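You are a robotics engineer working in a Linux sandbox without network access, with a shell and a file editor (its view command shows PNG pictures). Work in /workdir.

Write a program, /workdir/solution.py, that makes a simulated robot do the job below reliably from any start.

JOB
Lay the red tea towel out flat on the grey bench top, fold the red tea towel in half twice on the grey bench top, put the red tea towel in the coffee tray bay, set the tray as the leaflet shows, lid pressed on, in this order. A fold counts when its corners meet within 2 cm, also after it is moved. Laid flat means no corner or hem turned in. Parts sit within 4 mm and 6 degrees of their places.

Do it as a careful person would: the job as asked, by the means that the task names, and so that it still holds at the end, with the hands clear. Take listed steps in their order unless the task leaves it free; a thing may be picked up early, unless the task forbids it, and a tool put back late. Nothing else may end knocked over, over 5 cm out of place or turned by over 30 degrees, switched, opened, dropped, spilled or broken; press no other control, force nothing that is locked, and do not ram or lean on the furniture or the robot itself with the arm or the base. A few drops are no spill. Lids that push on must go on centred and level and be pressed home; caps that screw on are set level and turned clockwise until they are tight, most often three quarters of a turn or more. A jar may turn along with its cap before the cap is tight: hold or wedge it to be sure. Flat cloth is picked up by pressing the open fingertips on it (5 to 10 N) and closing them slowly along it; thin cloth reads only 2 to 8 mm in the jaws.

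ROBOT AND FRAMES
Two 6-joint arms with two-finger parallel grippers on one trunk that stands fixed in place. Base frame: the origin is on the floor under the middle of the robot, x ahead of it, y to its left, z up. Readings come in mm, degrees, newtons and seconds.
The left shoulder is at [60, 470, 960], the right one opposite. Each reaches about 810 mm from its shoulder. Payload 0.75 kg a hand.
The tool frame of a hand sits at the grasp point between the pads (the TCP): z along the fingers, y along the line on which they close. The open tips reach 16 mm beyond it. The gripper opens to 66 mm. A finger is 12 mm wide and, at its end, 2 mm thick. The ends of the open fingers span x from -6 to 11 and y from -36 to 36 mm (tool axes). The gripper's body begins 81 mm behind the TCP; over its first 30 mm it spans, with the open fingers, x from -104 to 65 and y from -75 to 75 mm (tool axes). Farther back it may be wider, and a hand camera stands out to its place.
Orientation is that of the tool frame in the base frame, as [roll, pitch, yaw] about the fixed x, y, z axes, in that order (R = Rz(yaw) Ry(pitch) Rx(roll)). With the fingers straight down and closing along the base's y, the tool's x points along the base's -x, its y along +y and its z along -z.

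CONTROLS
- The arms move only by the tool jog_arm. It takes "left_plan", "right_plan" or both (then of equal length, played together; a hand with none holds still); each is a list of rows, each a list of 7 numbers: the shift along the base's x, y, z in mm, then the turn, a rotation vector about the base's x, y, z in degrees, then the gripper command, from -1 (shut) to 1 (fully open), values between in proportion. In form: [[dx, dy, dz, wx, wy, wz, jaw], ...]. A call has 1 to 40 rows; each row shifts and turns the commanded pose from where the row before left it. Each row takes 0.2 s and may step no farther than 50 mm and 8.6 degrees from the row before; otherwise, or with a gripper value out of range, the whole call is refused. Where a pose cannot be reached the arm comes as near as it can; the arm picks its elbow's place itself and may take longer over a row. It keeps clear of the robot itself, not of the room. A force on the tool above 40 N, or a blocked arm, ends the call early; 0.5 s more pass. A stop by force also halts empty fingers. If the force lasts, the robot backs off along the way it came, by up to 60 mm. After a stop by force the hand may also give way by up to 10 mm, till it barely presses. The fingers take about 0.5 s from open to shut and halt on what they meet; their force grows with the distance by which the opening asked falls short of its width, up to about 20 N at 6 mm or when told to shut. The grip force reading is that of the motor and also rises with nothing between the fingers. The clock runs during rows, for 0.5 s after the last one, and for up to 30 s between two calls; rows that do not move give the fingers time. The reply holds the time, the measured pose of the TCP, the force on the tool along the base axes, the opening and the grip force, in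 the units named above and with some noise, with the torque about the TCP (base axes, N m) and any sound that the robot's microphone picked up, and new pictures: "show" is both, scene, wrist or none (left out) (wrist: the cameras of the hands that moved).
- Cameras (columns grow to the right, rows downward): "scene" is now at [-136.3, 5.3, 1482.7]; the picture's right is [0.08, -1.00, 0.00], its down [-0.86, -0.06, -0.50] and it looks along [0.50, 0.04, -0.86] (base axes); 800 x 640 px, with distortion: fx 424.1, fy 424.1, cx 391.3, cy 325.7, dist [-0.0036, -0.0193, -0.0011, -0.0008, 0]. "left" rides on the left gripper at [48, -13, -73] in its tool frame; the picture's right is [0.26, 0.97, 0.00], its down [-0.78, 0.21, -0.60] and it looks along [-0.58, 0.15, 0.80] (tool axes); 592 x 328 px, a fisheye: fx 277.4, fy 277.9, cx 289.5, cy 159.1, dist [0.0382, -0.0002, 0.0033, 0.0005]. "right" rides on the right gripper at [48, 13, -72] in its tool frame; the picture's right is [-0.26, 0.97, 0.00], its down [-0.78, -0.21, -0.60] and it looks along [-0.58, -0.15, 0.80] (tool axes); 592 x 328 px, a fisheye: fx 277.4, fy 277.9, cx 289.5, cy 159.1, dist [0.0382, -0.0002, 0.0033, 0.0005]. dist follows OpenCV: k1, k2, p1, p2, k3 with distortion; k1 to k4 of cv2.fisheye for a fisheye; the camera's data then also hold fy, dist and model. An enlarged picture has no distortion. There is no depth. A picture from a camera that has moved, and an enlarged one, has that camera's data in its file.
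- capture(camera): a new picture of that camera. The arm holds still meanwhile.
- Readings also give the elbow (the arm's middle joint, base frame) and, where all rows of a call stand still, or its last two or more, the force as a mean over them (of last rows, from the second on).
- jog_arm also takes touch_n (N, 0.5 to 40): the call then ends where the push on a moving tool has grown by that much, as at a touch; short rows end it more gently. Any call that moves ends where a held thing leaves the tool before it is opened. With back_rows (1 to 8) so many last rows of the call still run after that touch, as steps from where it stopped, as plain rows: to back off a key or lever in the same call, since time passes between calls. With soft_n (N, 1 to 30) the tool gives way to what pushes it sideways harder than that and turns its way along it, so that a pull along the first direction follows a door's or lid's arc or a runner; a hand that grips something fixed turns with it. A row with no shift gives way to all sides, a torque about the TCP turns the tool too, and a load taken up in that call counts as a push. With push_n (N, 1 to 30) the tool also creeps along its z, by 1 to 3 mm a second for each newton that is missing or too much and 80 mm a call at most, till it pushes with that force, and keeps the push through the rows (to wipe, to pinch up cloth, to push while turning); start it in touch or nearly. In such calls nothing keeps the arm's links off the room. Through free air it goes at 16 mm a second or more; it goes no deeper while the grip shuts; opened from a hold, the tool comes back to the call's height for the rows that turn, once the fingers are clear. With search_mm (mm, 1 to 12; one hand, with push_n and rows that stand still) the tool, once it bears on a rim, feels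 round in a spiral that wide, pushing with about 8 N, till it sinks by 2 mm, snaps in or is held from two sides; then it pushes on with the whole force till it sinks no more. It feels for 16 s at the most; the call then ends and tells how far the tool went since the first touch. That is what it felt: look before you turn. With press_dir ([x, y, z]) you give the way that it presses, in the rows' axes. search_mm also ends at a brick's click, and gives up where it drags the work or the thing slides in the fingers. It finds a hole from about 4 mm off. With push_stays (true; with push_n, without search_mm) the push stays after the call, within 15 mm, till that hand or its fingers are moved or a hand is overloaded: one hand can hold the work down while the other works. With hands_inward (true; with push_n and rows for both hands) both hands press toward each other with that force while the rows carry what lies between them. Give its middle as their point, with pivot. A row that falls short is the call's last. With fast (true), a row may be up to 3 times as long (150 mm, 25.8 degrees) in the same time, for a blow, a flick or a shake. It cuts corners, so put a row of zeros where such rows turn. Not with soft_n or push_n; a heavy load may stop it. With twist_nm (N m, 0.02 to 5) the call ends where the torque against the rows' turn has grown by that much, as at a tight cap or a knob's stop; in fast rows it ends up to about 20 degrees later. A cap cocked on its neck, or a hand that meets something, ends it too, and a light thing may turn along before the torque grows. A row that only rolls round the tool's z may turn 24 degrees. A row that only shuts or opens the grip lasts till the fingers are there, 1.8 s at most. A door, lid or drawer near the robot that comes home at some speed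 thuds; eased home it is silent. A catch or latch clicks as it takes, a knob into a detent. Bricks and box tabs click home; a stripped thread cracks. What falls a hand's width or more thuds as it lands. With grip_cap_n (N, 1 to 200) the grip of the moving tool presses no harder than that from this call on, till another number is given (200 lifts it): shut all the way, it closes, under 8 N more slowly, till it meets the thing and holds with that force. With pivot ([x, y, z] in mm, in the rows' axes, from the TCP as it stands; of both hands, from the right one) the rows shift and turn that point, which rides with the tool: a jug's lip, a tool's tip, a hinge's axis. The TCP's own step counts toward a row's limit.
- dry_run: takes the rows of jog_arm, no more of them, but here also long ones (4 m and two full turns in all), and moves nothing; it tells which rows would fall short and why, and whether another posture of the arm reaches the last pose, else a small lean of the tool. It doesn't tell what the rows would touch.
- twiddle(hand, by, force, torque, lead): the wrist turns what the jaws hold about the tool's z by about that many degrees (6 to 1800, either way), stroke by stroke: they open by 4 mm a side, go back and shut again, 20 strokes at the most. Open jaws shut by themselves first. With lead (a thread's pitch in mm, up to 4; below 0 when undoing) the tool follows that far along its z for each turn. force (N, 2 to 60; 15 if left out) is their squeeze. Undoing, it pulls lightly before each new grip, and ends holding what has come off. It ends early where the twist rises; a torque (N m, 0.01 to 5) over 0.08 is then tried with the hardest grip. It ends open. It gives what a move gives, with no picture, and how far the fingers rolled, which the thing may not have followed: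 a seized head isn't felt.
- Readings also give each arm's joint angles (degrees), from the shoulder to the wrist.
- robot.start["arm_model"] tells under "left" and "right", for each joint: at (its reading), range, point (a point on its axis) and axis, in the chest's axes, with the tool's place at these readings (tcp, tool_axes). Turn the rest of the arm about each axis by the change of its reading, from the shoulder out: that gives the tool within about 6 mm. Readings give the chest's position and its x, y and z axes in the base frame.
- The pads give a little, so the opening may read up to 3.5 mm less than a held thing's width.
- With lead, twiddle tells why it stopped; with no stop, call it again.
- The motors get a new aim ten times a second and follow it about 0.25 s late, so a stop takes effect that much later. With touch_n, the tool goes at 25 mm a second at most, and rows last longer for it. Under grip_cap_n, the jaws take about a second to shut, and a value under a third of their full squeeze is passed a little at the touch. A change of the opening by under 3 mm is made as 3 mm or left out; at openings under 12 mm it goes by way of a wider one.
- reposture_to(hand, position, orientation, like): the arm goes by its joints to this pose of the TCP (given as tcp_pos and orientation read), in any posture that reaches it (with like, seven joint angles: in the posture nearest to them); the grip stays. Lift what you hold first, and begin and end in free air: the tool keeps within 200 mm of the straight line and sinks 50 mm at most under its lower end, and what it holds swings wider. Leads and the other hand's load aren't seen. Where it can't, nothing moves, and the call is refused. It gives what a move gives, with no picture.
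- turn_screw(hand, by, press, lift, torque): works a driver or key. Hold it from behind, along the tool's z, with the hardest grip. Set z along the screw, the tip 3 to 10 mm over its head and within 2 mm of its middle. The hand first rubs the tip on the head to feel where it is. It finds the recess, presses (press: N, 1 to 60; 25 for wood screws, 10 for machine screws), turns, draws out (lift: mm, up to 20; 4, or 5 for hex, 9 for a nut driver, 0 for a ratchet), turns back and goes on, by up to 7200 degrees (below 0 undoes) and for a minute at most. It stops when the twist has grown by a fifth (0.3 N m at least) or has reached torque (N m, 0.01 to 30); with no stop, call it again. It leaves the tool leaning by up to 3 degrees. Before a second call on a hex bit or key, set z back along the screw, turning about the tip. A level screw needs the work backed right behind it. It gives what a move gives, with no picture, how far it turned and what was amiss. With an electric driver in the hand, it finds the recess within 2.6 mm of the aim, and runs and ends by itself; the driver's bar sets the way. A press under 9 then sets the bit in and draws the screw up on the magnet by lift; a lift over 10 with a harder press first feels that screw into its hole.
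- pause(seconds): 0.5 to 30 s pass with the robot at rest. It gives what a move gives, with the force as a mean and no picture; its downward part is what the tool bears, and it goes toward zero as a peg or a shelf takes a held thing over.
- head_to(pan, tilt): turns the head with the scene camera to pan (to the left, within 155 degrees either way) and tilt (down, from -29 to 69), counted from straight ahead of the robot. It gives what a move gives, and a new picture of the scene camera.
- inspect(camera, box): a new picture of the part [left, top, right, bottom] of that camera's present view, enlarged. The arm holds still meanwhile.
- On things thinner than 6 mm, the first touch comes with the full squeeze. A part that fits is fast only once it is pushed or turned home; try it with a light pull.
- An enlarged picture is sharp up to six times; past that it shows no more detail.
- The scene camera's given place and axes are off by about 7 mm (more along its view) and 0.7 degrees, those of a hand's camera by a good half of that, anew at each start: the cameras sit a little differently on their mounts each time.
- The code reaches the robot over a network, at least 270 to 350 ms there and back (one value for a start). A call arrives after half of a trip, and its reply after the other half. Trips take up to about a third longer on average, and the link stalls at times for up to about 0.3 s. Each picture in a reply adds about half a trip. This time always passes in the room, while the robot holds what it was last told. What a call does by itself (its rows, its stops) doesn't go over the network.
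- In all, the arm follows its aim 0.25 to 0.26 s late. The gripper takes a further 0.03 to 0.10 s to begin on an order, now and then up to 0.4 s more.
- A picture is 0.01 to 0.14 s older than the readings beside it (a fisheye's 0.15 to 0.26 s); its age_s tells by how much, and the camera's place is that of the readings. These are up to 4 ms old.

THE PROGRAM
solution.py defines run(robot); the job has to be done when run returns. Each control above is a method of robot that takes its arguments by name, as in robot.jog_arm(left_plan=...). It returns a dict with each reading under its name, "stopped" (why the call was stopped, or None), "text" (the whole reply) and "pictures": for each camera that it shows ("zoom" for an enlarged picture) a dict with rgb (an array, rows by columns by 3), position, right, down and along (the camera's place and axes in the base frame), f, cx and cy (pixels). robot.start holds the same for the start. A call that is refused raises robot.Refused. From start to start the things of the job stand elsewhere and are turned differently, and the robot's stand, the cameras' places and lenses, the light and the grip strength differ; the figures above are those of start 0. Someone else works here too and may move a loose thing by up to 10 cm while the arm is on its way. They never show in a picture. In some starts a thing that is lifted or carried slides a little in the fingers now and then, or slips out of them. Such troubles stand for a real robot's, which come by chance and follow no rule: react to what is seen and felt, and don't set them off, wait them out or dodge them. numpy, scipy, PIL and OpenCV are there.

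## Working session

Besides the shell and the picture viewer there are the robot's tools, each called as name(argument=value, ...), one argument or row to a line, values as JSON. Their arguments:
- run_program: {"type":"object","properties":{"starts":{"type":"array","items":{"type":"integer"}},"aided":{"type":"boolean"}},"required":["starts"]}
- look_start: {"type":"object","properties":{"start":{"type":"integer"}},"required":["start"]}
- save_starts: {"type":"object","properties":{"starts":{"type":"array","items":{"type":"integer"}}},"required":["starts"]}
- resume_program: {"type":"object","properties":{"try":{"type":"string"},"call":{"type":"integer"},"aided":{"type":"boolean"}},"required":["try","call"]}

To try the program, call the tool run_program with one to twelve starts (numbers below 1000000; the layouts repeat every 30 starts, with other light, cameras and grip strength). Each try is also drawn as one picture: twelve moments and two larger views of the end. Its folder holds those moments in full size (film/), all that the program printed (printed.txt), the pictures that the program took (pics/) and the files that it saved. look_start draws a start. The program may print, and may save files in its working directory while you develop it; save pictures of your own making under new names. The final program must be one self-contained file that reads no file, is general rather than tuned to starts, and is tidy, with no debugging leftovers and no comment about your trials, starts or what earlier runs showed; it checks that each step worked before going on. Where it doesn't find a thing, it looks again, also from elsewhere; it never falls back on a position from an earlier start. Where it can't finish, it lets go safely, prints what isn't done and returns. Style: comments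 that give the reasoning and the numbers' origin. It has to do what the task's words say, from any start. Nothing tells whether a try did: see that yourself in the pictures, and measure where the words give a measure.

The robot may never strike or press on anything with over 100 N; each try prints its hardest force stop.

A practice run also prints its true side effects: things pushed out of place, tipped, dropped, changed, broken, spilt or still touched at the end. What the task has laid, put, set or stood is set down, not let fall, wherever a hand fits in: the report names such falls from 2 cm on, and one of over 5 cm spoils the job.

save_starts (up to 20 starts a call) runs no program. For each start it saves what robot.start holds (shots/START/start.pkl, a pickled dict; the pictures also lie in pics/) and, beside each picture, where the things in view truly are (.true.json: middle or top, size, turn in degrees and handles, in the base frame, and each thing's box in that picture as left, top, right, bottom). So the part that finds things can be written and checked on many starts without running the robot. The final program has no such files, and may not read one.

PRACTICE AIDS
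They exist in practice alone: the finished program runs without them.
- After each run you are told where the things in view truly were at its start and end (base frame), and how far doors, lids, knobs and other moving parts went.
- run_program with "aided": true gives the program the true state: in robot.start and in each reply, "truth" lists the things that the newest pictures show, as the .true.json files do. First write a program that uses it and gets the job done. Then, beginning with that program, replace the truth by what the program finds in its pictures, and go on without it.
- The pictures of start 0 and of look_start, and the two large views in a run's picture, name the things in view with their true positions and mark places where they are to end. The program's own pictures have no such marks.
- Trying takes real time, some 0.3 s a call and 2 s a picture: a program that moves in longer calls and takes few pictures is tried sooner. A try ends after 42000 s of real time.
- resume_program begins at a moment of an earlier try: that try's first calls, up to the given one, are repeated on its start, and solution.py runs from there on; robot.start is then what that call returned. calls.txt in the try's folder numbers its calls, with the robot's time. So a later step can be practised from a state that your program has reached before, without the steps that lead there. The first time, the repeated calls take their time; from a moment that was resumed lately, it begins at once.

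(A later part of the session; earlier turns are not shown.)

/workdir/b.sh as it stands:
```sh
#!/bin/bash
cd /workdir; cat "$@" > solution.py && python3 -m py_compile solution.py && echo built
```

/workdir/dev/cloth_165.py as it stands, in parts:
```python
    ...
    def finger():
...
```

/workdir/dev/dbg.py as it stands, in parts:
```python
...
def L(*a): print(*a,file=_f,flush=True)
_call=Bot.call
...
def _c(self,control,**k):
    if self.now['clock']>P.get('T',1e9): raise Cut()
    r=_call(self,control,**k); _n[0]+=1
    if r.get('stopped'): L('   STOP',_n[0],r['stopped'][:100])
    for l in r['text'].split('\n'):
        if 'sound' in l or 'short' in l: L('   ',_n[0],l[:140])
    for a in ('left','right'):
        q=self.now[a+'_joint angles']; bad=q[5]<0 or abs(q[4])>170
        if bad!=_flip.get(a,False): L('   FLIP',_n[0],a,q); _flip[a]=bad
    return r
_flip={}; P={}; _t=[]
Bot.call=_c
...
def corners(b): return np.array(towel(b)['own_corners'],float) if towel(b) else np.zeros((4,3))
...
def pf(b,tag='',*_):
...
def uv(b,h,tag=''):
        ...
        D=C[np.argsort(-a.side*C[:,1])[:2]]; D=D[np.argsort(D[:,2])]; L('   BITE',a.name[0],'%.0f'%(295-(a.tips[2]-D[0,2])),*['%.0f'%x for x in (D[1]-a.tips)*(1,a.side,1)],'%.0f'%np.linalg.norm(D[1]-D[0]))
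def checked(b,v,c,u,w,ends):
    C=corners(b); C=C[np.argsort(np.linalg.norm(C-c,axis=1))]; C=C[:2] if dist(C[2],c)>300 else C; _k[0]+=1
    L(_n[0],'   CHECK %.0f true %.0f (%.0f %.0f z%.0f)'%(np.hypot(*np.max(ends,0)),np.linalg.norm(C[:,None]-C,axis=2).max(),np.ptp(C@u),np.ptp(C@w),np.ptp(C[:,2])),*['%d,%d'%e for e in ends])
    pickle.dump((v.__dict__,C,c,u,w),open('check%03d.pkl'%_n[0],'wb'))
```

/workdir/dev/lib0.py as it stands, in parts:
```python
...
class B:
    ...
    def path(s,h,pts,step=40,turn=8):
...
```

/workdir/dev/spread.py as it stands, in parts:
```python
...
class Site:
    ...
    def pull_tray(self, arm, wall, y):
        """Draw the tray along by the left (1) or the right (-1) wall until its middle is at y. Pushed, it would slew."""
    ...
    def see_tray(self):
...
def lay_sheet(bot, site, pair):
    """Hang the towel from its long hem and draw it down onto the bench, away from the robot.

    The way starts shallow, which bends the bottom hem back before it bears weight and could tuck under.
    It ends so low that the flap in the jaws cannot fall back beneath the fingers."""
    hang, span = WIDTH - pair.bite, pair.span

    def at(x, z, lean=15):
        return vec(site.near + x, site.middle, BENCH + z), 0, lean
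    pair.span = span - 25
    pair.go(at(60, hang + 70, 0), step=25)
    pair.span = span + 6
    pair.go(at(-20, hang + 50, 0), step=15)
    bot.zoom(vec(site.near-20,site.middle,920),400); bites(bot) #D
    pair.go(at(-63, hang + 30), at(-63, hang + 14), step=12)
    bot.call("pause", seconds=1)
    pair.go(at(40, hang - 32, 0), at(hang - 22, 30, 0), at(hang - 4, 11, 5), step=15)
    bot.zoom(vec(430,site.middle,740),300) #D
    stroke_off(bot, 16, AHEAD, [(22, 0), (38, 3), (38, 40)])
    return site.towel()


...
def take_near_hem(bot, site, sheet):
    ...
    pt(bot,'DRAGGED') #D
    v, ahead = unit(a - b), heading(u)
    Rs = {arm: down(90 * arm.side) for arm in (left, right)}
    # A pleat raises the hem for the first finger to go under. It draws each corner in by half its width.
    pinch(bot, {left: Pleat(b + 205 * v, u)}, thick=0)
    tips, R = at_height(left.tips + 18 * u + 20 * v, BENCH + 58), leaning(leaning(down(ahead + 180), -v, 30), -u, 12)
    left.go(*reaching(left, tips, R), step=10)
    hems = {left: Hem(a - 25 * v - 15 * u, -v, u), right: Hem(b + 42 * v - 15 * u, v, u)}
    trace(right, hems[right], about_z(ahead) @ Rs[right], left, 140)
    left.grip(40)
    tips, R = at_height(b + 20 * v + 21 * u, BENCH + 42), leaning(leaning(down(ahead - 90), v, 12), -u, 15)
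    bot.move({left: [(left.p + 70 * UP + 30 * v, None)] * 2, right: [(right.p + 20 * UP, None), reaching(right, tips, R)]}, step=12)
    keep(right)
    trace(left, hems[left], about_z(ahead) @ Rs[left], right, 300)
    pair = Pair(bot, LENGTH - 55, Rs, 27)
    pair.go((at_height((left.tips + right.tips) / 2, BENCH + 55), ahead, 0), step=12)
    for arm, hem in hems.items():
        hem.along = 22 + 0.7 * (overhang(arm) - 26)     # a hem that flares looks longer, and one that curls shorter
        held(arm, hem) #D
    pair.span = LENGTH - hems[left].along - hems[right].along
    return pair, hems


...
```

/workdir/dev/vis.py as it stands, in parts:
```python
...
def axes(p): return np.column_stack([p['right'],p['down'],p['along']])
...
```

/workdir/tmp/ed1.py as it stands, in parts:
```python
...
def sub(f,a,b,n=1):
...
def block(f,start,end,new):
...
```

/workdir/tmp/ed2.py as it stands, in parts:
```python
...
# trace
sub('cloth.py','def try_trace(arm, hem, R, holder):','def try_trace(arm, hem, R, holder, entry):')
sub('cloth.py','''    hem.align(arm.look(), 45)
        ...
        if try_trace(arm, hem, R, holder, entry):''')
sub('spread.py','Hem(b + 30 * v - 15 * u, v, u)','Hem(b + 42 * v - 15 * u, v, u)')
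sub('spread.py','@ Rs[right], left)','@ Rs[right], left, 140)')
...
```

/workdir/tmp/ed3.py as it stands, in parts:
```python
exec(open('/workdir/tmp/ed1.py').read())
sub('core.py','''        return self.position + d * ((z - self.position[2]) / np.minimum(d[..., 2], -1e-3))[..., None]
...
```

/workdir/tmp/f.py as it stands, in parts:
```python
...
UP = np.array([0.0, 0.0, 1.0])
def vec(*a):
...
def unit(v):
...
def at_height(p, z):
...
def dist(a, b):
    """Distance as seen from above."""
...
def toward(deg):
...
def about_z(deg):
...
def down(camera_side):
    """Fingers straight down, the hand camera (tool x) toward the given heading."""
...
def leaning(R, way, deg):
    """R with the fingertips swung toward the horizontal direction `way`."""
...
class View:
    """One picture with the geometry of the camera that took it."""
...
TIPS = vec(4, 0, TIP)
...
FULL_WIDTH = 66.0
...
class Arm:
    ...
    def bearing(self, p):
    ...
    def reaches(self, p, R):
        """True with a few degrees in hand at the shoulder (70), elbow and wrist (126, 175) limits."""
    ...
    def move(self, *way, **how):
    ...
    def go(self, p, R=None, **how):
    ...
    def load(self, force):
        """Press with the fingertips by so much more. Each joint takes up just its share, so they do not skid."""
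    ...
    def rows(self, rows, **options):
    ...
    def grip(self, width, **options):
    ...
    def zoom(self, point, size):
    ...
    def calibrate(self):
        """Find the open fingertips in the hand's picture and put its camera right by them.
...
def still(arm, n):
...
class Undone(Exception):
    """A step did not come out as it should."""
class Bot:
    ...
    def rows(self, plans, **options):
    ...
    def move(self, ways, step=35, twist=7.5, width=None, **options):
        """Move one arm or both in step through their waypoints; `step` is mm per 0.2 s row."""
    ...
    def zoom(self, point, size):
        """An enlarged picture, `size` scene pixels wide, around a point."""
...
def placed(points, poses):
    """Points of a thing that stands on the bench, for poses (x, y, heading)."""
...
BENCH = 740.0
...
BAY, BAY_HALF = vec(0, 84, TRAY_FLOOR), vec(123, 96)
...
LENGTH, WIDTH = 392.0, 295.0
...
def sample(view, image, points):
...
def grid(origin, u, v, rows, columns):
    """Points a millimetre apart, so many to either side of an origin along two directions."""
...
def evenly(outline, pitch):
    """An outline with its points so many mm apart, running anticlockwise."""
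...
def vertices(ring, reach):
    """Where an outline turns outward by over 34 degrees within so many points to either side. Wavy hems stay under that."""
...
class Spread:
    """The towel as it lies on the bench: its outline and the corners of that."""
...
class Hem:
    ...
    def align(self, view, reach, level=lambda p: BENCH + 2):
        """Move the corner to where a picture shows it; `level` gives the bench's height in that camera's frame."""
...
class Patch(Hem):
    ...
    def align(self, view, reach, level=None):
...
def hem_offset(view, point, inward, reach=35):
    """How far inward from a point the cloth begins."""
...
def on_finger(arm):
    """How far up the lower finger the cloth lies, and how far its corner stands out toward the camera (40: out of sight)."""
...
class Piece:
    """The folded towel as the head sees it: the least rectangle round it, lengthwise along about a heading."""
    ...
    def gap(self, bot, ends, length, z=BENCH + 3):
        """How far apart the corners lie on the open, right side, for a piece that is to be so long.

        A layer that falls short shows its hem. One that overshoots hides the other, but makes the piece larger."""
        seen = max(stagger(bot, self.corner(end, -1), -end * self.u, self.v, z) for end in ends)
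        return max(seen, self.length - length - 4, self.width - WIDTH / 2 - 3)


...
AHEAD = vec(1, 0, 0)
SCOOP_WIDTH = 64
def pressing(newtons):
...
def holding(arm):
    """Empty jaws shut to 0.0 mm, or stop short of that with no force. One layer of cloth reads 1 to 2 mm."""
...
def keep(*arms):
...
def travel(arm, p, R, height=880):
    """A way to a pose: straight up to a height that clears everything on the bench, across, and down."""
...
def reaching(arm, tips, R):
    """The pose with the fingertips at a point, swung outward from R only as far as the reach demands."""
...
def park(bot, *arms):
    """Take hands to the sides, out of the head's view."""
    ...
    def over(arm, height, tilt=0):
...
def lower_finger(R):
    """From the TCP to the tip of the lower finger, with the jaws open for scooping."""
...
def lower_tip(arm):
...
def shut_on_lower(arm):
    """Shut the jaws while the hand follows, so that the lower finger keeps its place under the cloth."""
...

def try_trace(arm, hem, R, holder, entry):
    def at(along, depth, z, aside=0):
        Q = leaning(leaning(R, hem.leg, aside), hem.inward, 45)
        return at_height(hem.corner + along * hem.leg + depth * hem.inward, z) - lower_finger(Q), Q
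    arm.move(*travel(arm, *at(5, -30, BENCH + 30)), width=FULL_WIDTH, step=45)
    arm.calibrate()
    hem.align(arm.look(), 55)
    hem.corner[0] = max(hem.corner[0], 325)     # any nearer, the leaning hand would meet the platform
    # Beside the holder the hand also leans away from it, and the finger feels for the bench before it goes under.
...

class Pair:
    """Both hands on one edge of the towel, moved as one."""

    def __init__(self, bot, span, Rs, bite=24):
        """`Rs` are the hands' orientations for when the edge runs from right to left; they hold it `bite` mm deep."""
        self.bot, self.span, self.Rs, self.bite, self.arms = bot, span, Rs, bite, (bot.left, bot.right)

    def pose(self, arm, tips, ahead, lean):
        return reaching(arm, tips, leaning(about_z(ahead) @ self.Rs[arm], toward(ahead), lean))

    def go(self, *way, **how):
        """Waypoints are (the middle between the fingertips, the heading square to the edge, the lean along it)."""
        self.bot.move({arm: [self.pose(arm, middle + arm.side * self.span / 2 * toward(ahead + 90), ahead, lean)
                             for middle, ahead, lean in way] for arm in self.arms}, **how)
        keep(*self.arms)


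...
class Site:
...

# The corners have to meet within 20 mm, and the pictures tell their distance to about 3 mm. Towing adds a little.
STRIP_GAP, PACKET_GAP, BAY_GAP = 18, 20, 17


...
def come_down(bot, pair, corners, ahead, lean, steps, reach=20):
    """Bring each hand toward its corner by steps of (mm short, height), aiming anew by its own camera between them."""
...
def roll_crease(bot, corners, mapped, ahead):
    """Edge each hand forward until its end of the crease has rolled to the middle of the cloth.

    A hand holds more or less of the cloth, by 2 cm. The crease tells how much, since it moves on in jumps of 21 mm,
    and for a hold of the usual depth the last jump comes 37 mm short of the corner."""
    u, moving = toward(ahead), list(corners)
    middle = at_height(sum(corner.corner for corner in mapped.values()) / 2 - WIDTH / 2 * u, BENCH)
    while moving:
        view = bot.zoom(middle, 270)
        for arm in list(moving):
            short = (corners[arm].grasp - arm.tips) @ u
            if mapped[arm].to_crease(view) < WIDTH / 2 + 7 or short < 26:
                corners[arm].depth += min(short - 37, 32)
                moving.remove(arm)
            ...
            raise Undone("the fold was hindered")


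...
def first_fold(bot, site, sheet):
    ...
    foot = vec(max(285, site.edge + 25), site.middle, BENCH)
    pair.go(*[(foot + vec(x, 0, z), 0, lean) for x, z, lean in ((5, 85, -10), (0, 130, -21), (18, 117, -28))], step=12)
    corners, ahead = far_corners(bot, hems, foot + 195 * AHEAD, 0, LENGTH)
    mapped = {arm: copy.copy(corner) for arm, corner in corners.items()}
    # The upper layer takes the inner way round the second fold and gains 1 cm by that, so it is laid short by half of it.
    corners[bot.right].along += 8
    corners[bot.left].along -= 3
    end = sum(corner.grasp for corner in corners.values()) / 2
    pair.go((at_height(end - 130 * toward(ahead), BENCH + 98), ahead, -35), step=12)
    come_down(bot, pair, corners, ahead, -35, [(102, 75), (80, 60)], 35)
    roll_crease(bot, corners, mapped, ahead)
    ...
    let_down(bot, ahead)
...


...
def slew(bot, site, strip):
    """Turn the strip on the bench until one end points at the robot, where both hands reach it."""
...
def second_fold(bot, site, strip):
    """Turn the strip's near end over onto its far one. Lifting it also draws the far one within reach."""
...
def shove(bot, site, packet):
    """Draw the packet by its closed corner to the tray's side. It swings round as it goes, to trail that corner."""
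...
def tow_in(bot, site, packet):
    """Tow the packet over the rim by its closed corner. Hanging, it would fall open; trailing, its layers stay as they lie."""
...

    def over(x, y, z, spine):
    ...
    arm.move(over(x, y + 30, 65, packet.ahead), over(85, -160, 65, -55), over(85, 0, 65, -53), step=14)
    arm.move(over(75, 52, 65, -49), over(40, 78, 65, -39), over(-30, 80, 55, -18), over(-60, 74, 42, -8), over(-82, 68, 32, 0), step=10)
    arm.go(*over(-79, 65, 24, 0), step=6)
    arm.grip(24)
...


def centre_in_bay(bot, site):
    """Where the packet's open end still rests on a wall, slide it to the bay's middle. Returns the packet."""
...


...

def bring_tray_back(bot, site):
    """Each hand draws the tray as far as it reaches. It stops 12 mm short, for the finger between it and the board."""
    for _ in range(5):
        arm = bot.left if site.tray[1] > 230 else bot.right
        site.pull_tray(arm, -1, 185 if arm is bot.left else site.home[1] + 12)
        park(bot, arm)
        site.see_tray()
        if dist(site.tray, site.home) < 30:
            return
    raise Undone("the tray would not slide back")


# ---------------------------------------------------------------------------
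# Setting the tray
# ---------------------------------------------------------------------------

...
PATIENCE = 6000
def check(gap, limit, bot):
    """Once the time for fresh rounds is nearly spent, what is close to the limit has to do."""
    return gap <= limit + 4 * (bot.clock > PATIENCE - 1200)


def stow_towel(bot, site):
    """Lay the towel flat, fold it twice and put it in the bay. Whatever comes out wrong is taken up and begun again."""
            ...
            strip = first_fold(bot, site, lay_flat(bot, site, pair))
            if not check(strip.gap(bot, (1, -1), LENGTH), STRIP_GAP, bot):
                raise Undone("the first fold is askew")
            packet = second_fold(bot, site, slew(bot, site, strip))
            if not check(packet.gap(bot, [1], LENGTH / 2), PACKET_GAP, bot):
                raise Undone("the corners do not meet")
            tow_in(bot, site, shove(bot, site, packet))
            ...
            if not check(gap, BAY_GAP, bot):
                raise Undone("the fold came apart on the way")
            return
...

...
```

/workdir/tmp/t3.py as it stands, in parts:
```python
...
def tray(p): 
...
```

```bash
cd /workdir; for f in cloth fold spread see; do cp dev/$f.py dev/${f}_169.py; done; cat > tmp/ed4.py <<'E'
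exec(open('/workdir/tmp/ed1.py').read())
block('cloth.py','def try_trace(','class Pair:','''def try_trace(arm, hem, R, holder, entry, under):
    def at(along, depth, z, aside=0):
        Q = leaning(leaning(R, hem.leg, aside), hem.inward, 45)
        return at_height(hem.corner + along * hem.leg + depth * hem.inward, z) - lower_finger(Q), Q
    arm.move(*travel(arm, *at(5, -30, BENCH + 30)), width=FULL_WIDTH, step=45)
    arm.calibrate()
    hem.align(arm.look(), 55)
    hem.corner[0] = max(hem.corner[0], 325)     # any nearer, the leaning hand would meet the platform
    # Beside the holder the hand also leans away from it, and the finger feels for the bench before it goes under.
    entry = min(entry, (holder.tips - hem.corner) @ hem.leg - 20)
    arm.move(at(entry - 45, -26, BENCH + 34, 28), at(entry - 45, -26, BENCH + 18, 28), width=SCOOP_WIDTH, step=28)
    arm.rows(still(arm, 8), **pressing(3))
    floor = lower_tip(arm)[2]
    off = hem_offset(arm.look(), at_height(hem.corner + (entry - 60) * hem.leg, floor), hem.inward)
    arm.move(at(entry - 40, off - 22, floor + 12, 28), at(entry, off - 22, floor + 4, 28), step=9)
    off = max(off, -4)      # a raised hem looks nearer than it is
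    arm.go(*at(entry, off + under, floor + 2, 28), step=7, **pressing(2))
    o = '' #D
    # The finger runs 3 cm in from the hem and with its tip ahead. Otherwise it turns the hem over like a plough.
    along, depth = 62, 31 + off / 4
    arm.move(at(entry - 12, off + under + 3, floor + 7, 28),
             at(max(along + 15, entry - 70), (off + 31 + depth) / 2, floor + 8), step=8)
    # The last stretch goes by sight, until the corner shows 3 cm beside the finger.
    for look in range(8):
        arm.go(*at(along, depth, floor + 6, -15), step=8)
        lies, beside = on_finger(arm)
        o += ' %d,%d' % (beside, lies) #D
        if look == 0 and lies < 3:      # the finger has not got under: the hem has to be held higher and tauter
            holder.go(*reaching(holder, holder.tips + 15 * (hem.leg + hem.inward + UP), holder.R), step=8)
            break
        depth -= np.clip(lies - 28, 0, 12)
        if beside < 35:
            arm.go(*at(along, depth, floor + 6), step=8)
            shut_on_lower(arm)
            break
        along -= min(beside - 29, 11)
    L(_n[0], '   trace', arm.name[0], hem.shift[:2], 'floor %.0f entry %.0f off %.0f end %.0f %.0f:' % (floor, entry, off, along, depth), o, 'w', arm.width) #D
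    return holding(arm)


def trace(arm, hem, R, holder, entry, under):
    """Take a corner by its faces. `entry` mm from it the holder raises the hem; there a finger goes `under` it and runs along."""
    for _ in range(2):
        if try_trace(arm, hem, R, holder, entry, under):
            return
        arm.grip(SCOOP_WIDTH)
        arm.go(arm.p - 45 * arm.R[:, 2], step=12)
        keep(holder)
    raise Undone("a corner could not be scooped up")


''')
sub('spread.py','left, 140)','left, 140, 38)'); sub('spread.py','right, 300)','right, 300, 28)')
sub('cloth.py','''        self.bot, self.span, self.Rs, self.bite, self.arms = bot, span, Rs, bite, (bot.left, bot.right)

    def pose(self, arm, tips, ahead, lean):
        return reaching(arm, tips, leaning(about_z(ahead) @ self.Rs[arm], toward(ahead), lean))
''','''        self.bot, self.span, self.Rs, self.bite, self.arms = bot, span, Rs, bite, (bot.left, bot.right)
        self.splay = 0      # leaning apart by some degrees, the hands draw the hem itself taut, and it cannot flop over

    def pose(self, arm, tips, ahead, lean):
        R = leaning(self.Rs[arm], toward(-90 * arm.side), self.splay)
        return reaching(arm, tips, about_z(ahead) @ leaning(R, AHEAD, lean))
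''')
sub('spread.py','''    pair = Pair(bot, LENGTH - 55, Rs, 27)
''','''    pair = Pair(bot, LENGTH - 55, Rs, 27)
    pair.splay = 15
''')
sub('spread.py','''    def at(x, z, lean=15):''','''    def at(x, z, lean=5):''')
sub('spread.py','''    pair.span = span - 25
''','''    pair.span, pair.splay = span - 20, 18
''')
sub('spread.py','''    pair.span = span + 6
''','''    pair.span = span + 3
''')
sub('spread.py','''    pair.go(at(40, hang - 32, 0),''','''    pair.splay = 0      # for room beside the crockery
    pair.go(at(40, hang - 32, 0),''')
sub('fold.py','((5, 85, -10), (0, 130, -21)','((45, 112, -15), (0, 130, -21)')
sub('fold.py','''    come_down(bot, pair, corners, ahead, -35, [(102, 75)''','''    pair.splay = 0
    come_down(bot, pair, corners, ahead, -35, [(102, 75)''')
sub('fold.py','''    # The upper layer takes the inner way round the second fold and gains 1 cm by that, so it is laid short by half of it.
    corners[bot.right].along += 8
    corners[bot.left].along -= 3
''','''    # The upper layer will take the inner way round the second fold and gain 1 cm at the right end, so it goes to the left.
    corners[bot.right].along += 9
    corners[bot.left].along -= 7
''')
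sub('fold.py','corners[arm].depth += min(short - 37, 32)','corners[arm].depth += np.clip(0.85 * (short - 37), -3, 29)')
sub('fold.py','over(75, 52, 65, -49), over(40, 78, 65, -39), over(-30, 80, 55, -18), over(-60, 74, 42, -8), over(-82, 68, 32, 0)',
    'over(75, 50, 65, -49), over(40, 75, 65, -39), over(-30, 76, 55, -18), over(-60, 70, 42, -8), over(-81, 64, 32, 0)')
sub('fold.py','over(-79, 65, 24, 0)','over(-78, 61, 24, 0)')
block('fold.py','def centre_in_bay(','def bring_tray_back(','''def in_bay(bot, site):
    """The packet as it lies in the bay. A corner that leans on the wall shows up to 12 mm beyond the bay's floor."""
    site.see_tray()
    bay, along = placed(BAY, site.tray), site.tray[2]
    packet = Piece(Spread(bot.zoom(bay, 230), IN_BAY), along)
    uv(bot,packet.ahead,'BAY'); pf(bot,'BAYED'); L('   ends',*[((packet.corner(1, side) - bay) @ about_z(along))[:2] for side in (1, -1)]) #D
    if any((abs((packet.corner(1, side) - bay) @ about_z(along))[:2] > BAY_HALF + 12).any() for side in (1, -1)):
        raise Undone("the towel does not lie in the bay")
    return packet


def gap_from_close(bot, packet):
    """The head misses hems that face away from it, so the left hand looks at the open corner from the other side."""
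    arm, u, v, side = bot.left, -packet.u, packet.v, packet.ahead - 52
    spot = at_height(packet.corner(1, -1) + 20 * (u + v), IN_BAY)
    in_sight = vec(-63, 16, 80)     # in tool axes, 19 cm along the camera's view
    R = leaning(down(side), toward(side), 18)
    R = reaching(arm, spot + R @ (TIPS - in_sight) + 15 * toward(arm.bearing(spot)), R)[1]
    arm.move(*travel(arm, spot - R @ in_sight, R), width=FULL_WIDTH, step=45)
    ring = Spread(arm.look(), IN_BAY).ring
    spot += np.clip(ring[np.argmin(ring @ (u + v))] + 20 * (u + v) - spot, -30, 30)
    arm.go(spot - R @ in_sight, R)
    view = arm.zoom(spot, 170)
    park(bot, arm)
    return stagger(view, u, v, IN_BAY, reach=36, least=16)


''')
block('fold.py','def bring_tray_back(',None,'''def bring_tray_back(bot, site):
    """Each hand draws the tray as far as it reaches. It stops 12 mm short, for the finger between it and the board."""
    aim = goal = site.home[1] + 12
    for _ in range(5):
        arm = bot.left if site.tray[1] > 230 else bot.right
        site.pull_tray(arm, -1, 185 if arm is bot.left else aim)
        park(bot, arm)
        site.see_tray()
        if dist(site.tray, site.home) < 30:
            return
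        if abs(site.tray[1] - goal) < 50:   # so much the hand is off its reading here
            aim += 0.7 * (goal - site.tray[1])
    if dist(site.tray, site.home) > 45:     # the job allows 50
        raise Undone("the tray would not slide back")
''')
sub('fold.py','''# The corners have to meet within 20 mm, and the pictures tell their distance to about 3 mm. Towing adds a little.
STRIP_GAP, PACKET_GAP, BAY_GAP = 18, 20, 17
STRIP_GAP, PACKET_GAP, BAY_GAP = 30, 45, 99 #D''','''# The corners have to meet within 20 mm. The head tells their distance to about 3 mm, and a hand from close by to 2.
# So the head only sorts out packets that are plainly askew, and the hand has the last word.
GAP, ROUGH_GAP = 18, 23
IN_BAY = BENCH + 11     # the height of the folded towel's layers in the tray''')
block('see.py','''        seen = max(stagger(''',None,'''        views = {end: bot.zoom(at_height(self.corner(end, -1) + 45 * (self.v - end * self.u), z), 133) for end in ends}
        seen = max(stagger(view, -end * self.u, self.v, z) for end, view in views.items())
        return max(seen, self.length - length - 4, self.width - WIDTH / 2 - 3)


def innermost_hem(view, start, edge, inward, reach, least):
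    """How far inward from a start the last hem runs that goes about along an edge, or 0.

    A hem on cloth is a faint but sharp step in brightness, which 44 mm of its length lift out of the weave.
    It has to be `least` times as plain as the weave's mean; what is much weaker than an edge beside it is only its echo."""
    light, steps = np.log(view.rgb[..., 0].astype(np.float32) + 10), []
    if view.f[0] > 4 * np.linalg.norm(start - view.position):   # finer than the half millimetres that are sampled
        light = cv2.GaussianBlur(light, (0, 0), 1.2)
    for slant in np.linspace(-0.4, 0.4, 21):
        way = unit(edge + slant * inward)
        strip = sample(view, light, grid(start + 22 * way + reach / 2 * inward, way / 2, inward / 2, 44, reach + 12))
        fine, broad = (ndimage.gaussian_filter(strip, (4, blur), order=(0, 1)) for blur in (1.1, 2.5))
        steps.append(abs(np.median(fine - broad, 0)))
    plain = np.max(steps, 0) / np.median(steps)
    peak, beside = (ndimage.maximum_filter1d(plain, size) for size in (9, 21))
    return np.flatnonzero(((plain > least) & (plain == peak) & (plain > beside / 4))[12:-12]).max(initial=0) / 2


def stagger(view, u, v, z, reach=84, least=8):
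    """How far apart the layers end at the corner of the folded towel from which u and v point along its edges.

    Layers that cross make steps in the outline, and the others show by their hems."""
    ring = evenly(Spread(view, z).outline, 0.5)
    close = np.linalg.norm(ring - ring[np.argmin(ring @ (u + v))], axis=1) < 42
    corner = at_height((ring[close] @ u).min() * u + (ring[close] @ v).min() * v, z)
    ends = [tuple(innermost_hem(view, corner + 14 * edge, edge, inward, reach, least) for edge, inward in ((v, u), (u, v)))]
    ends += [((ring[i] - corner) @ u, (ring[i] - corner) @ v) for i in vertices(ring, 6) if close[i]]
    # A corner that is turned in leaves a crease across the corner.
    if innermost_hem(view, corner + 7 * u + 38 * v, unit(u - v), unit(u + v), reach // 2, 2 * least):
        ends.append((45, 45))
    # Some corners are hidden, so the truth lies between the greatest distance seen and the greatest that the hems allow.
    gap = (max(dist(a, b) for a in ends for b in ends) + np.hypot(*np.max(ends, 0))) / 2
    checked(_b[0], view, corner, u, v, ends, gap) #D
    return gap
''')
sub('dbg.py','def checked(b,v,c,u,w,ends):','def checked(b,v,c,u,w,ends,gap):'); sub('dbg.py','np.hypot(*np.max(ends,0))','gap')
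sub('dbg.py','r=_call(self,control,**k); _n[0]+=1','r=_call(self,control,**k); _n[0]+=1; _b[0]=self'); sub('dbg.py','_flip={};','_b=[0]; _flip={};')
block('main.py','''            if not check(strip.gap(''','''            L(_n[0],'STOWED\'''','''            check(bot, strip.gap(bot, (1, -1), LENGTH), GAP, "the first fold is askew")
            packet = second_fold(bot, site, slew(bot, site, strip))
            check(bot, packet.gap(bot, [1], LENGTH / 2), ROUGH_GAP - 2, "the second fold is askew")
            tow_in(bot, site, shove(bot, site, packet))
            packet = in_bay(bot, site)
            check(bot, packet.gap(bot, [1], LENGTH / 2, IN_BAY), ROUGH_GAP, "the fold came apart on the way")
            check(bot, gap_from_close(bot, packet), GAP, "the corners do not meet")
''')
block('main.py','def check(','def stow_towel(','''def check(bot, gap, limit, fault):
    """Once the time for fresh rounds is nearly spent, what is close to the limit has to do."""
    if gap > limit + 3 * (bot.clock > PATIENCE - 1200):
        raise Undone("%s (%.0f mm)" % (fault, gap))


''')
E
python3 tmp/ed4.py && ./final.sh tmp/f.py && cat > tmp/ev2.py <<'E'
import sys,glob,pickle,re
sys.path.insert(0,'/workdir/tmp')
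from f import *
O={}
for f in sorted(glob.glob('/workdir/runs/1[67]?_*/check*.pkl')):
    try: vd,C,c,u,w=pickle.load(open(f,'rb'))
    except Exception: continue
    v=View.__new__(View); v.__dict__=vd; hand=v.position[2]<1200
    if hand and v.axes[2,2]>-.88: continue
    g=stagger(v,u,w,c[2],*((36,16) if hand else ())); O.setdefault('hand' if hand else len(C),[]).append((round(np.linalg.norm(C[:,None]-C,axis=2).max()),round(g)))
for k in O: print(k,*['%d:%d'%x for x in sorted(O[k])])
E
python3 tmp/ev2.py; cat tmp/k.py | tail -30
```

```text
  2173  14522 106538 tmp/f.py
UNDEFINED STRIP_GAP in take_strip_end
unused globals {'ring', 'run'}
unused methods []
unused attrs set()
long lines 15 158
2 2:4 2:5 3:1 3:2 3:3 3:3 3:3 3:4 3:4 4:2 4:3 4:4 4:8 4:27 5:1 5:2 5:3 5:3 5:4 5:5 5:7 6:2 6:3 6:4 6:5 6:8 6:9 7:1 7:1 7:2 7:2 7:2 7:4 7:7 7:9 8:4 8:4 8:5 8:11 9:2 9:2 9:3 9:3 9:7 10:13 11:3 11:7 11:10 12:5 12:6 12:9 12:13 12:19 13:10 13:12 13:12 13:14 13:15 14:12 14:14 14:15 14:15 14:15 15:2 15:11 15:15 16:3 16:9 16:16 17:2 17:12 18:4 18:18 18:19 20:3 20:13 29:16 42:45 43:42 44:38 49:48 53:52 66:62 67:80 68:61 68:65 74:72 79:81 80:78 93:53
4 10:13 12:5 12:11 14:5 14:15 14:15 17:15 17:16 17:16 18:7 18:13 18:19 18:19 19:7 21:18 21:30 22:19 22:21 23:18 23:23 23:23 23:27 24:25 25:5 27:28 27:32 28:27 28:29 29:30 30:30 31:32 35:31 35:35 36:32 39:33 66:14 68:14 71:62 87:5 237:41
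hand 18:18 18:19 23:20 23:21 27:28 27:29 36:31 36:34 66:14 66:14
exec(open('/workdir/tmp/mock.py').read())
seq=iter([(15,40),(18,33),(20,26)]*50); _of=on_finger
def on_finger(a): _of(a); return next(seq)
def holds_two(a): return True
def find_tray(b,near): return near
for x,y in ((445,50),(495,-150)):
    m,b,s=make(x,y); sheet=s.towel(); print(flaws(sheet)); m.rect=(vec(365+147,s.middle,0),0,295,392)
    _fc=far_corners
    def far_corners(bot,hems,g,h,w):
        m.rect=(flat(g)-100*toward(h),h,200,w); return _fc(bot,hems,g,h,w)
    first_fold(b,s,sheet); print('t',m.t); m.rect=(vec(420,s.middle,0),90,396,149); st=Piece(s.towel(),90); print(st.gap(b,(1,-1),392))

    n,h=strip_place(b,s); m.rect=(n+196*toward(h),h,396,149); pk=second_fold(b,s,slew(b,s,st)); far_corners=_fc; print(pk.gap(b,[1],196))
    g=vec(min(x+70,505),s.tray[1]-305,0); m.rect=(g+65*toward(-58)-43*toward(32),-58,200,155); tow_in(b,s,shove(b,s,pk))
    m.rect=(placed(BAY,s.tray),0,197,150); print(centre_in_bay(b,s).gap(b,[1],196,752)); one_hand(b); release(b)
```

```bash
cd /workdir; ls dev | head -80; grep -n "STRIP_GAP" dev/*.py | grep -v "_16"; cat bp.sh; cat final.sh; cat tmp/k.py
```

```text
cloth.py
cloth_136.py
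cloth_163.py
cloth_164.py
cloth_165.py
cloth_167.py
cloth_168.py
cloth_169.py
core.py
crock.py
dbg.py
e.py
e1.py
e10.py
e11.py
e12.py
e13.py
e14.py
e15.py
e16.py
e17.py
e18.py
e2.py
e3.py
e4.py
e5.py
e6.py
e7.py
e8.py
e9.py
e_play.py
e_x.py
fit.py
fold.py
fold_136.py
fold_163.py
fold_165.py
fold_167.py
fold_168.py
fold_169.py
fold_flip.py
fold_margin.py
fold_tent.py
head.py
lay.py
lib0.py
m1.py
m2.py
m3.py
m4.py
main.py
old166
params.py
pinch.py
see.py
see_168.py
see_169.py
sites.py
spread.py
spread_164.py
spread_165.py
spread_167.py
spread_168.py
spread_169.py
things.py
towel.py
towel_old.py
vis.py
wrap.py
dev/fold.py:158:        if strip.gap(bot, [-1], LENGTH) > STRIP_GAP + 2:
cd /workdir; echo "PARAMS=dict($2)" > dev/params.py; ./b.sh dev/core.py dev/fit.py dev/things.py dev/see.py dev/cloth.py dev/spread.py dev/fold.py dev/crock.py dev/dbg.py dev/sites.py dev/params.py dev/$1.py dev/wrap.py
#!/bin/bash
# builds the final file without debug lines -> $1
cd /workdir; python3 - "$1" <<'P'
import sys
parts=[open('dev/%s.py'%n).read() for n in 'head core fit things see cloth spread fold crock main'.split()]
s=parts[0]+'\n\n\n'.join('\n'.join(l for l in p.split('\n') if not l.rstrip().endswith('#D')).strip('\n') for p in parts[1:])+'\n'
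open(sys.argv[1],'w').write(s)
P
python3 -m py_compile $1 && wc $1; python3 tmp/names.py $1
exec(open('/workdir/tmp/mock.py').read())
seq=iter([(15,40),(18,33),(20,26)]*50); _of=on_finger
def on_finger(a): _of(a); return next(seq)
def holds_two(a): return True
def find_tray(b,near): return near
for x,y in ((445,50),(495,-150)):
    m,b,s=make(x,y); sheet=s.towel(); print(flaws(sheet)); m.rect=(vec(365+147,s.middle,0),0,295,392)
    _fc=far_corners
    def far_corners(bot,hems,g,h,w):
        m.rect=(flat(g)-100*toward(h),h,200,w); return _fc(bot,hems,g,h,w)
    first_fold(b,s,sheet); print('t',m.t); m.rect=(vec(420,s.middle,0),90,396,149); st=Piece(s.towel(),90); print(st.gap(b,(1,-1),392))

    n,h=strip_place(b,s); m.rect=(n+196*toward(h),h,396,149); pk=second_fold(b,s,slew(b,s,st)); far_corners=_fc; print(pk.gap(b,[1],196))
    g=vec(min(x+70,505),s.tray[1]-305,0); m.rect=(g+65*toward(-58)-43*toward(32),-58,200,155); tow_in(b,s,shove(b,s,pk))
    m.rect=(placed(BAY,s.tray),0,197,150); print(centre_in_bay(b,s).gap(b,[1],196,752)); one_hand(b); release(b)
```

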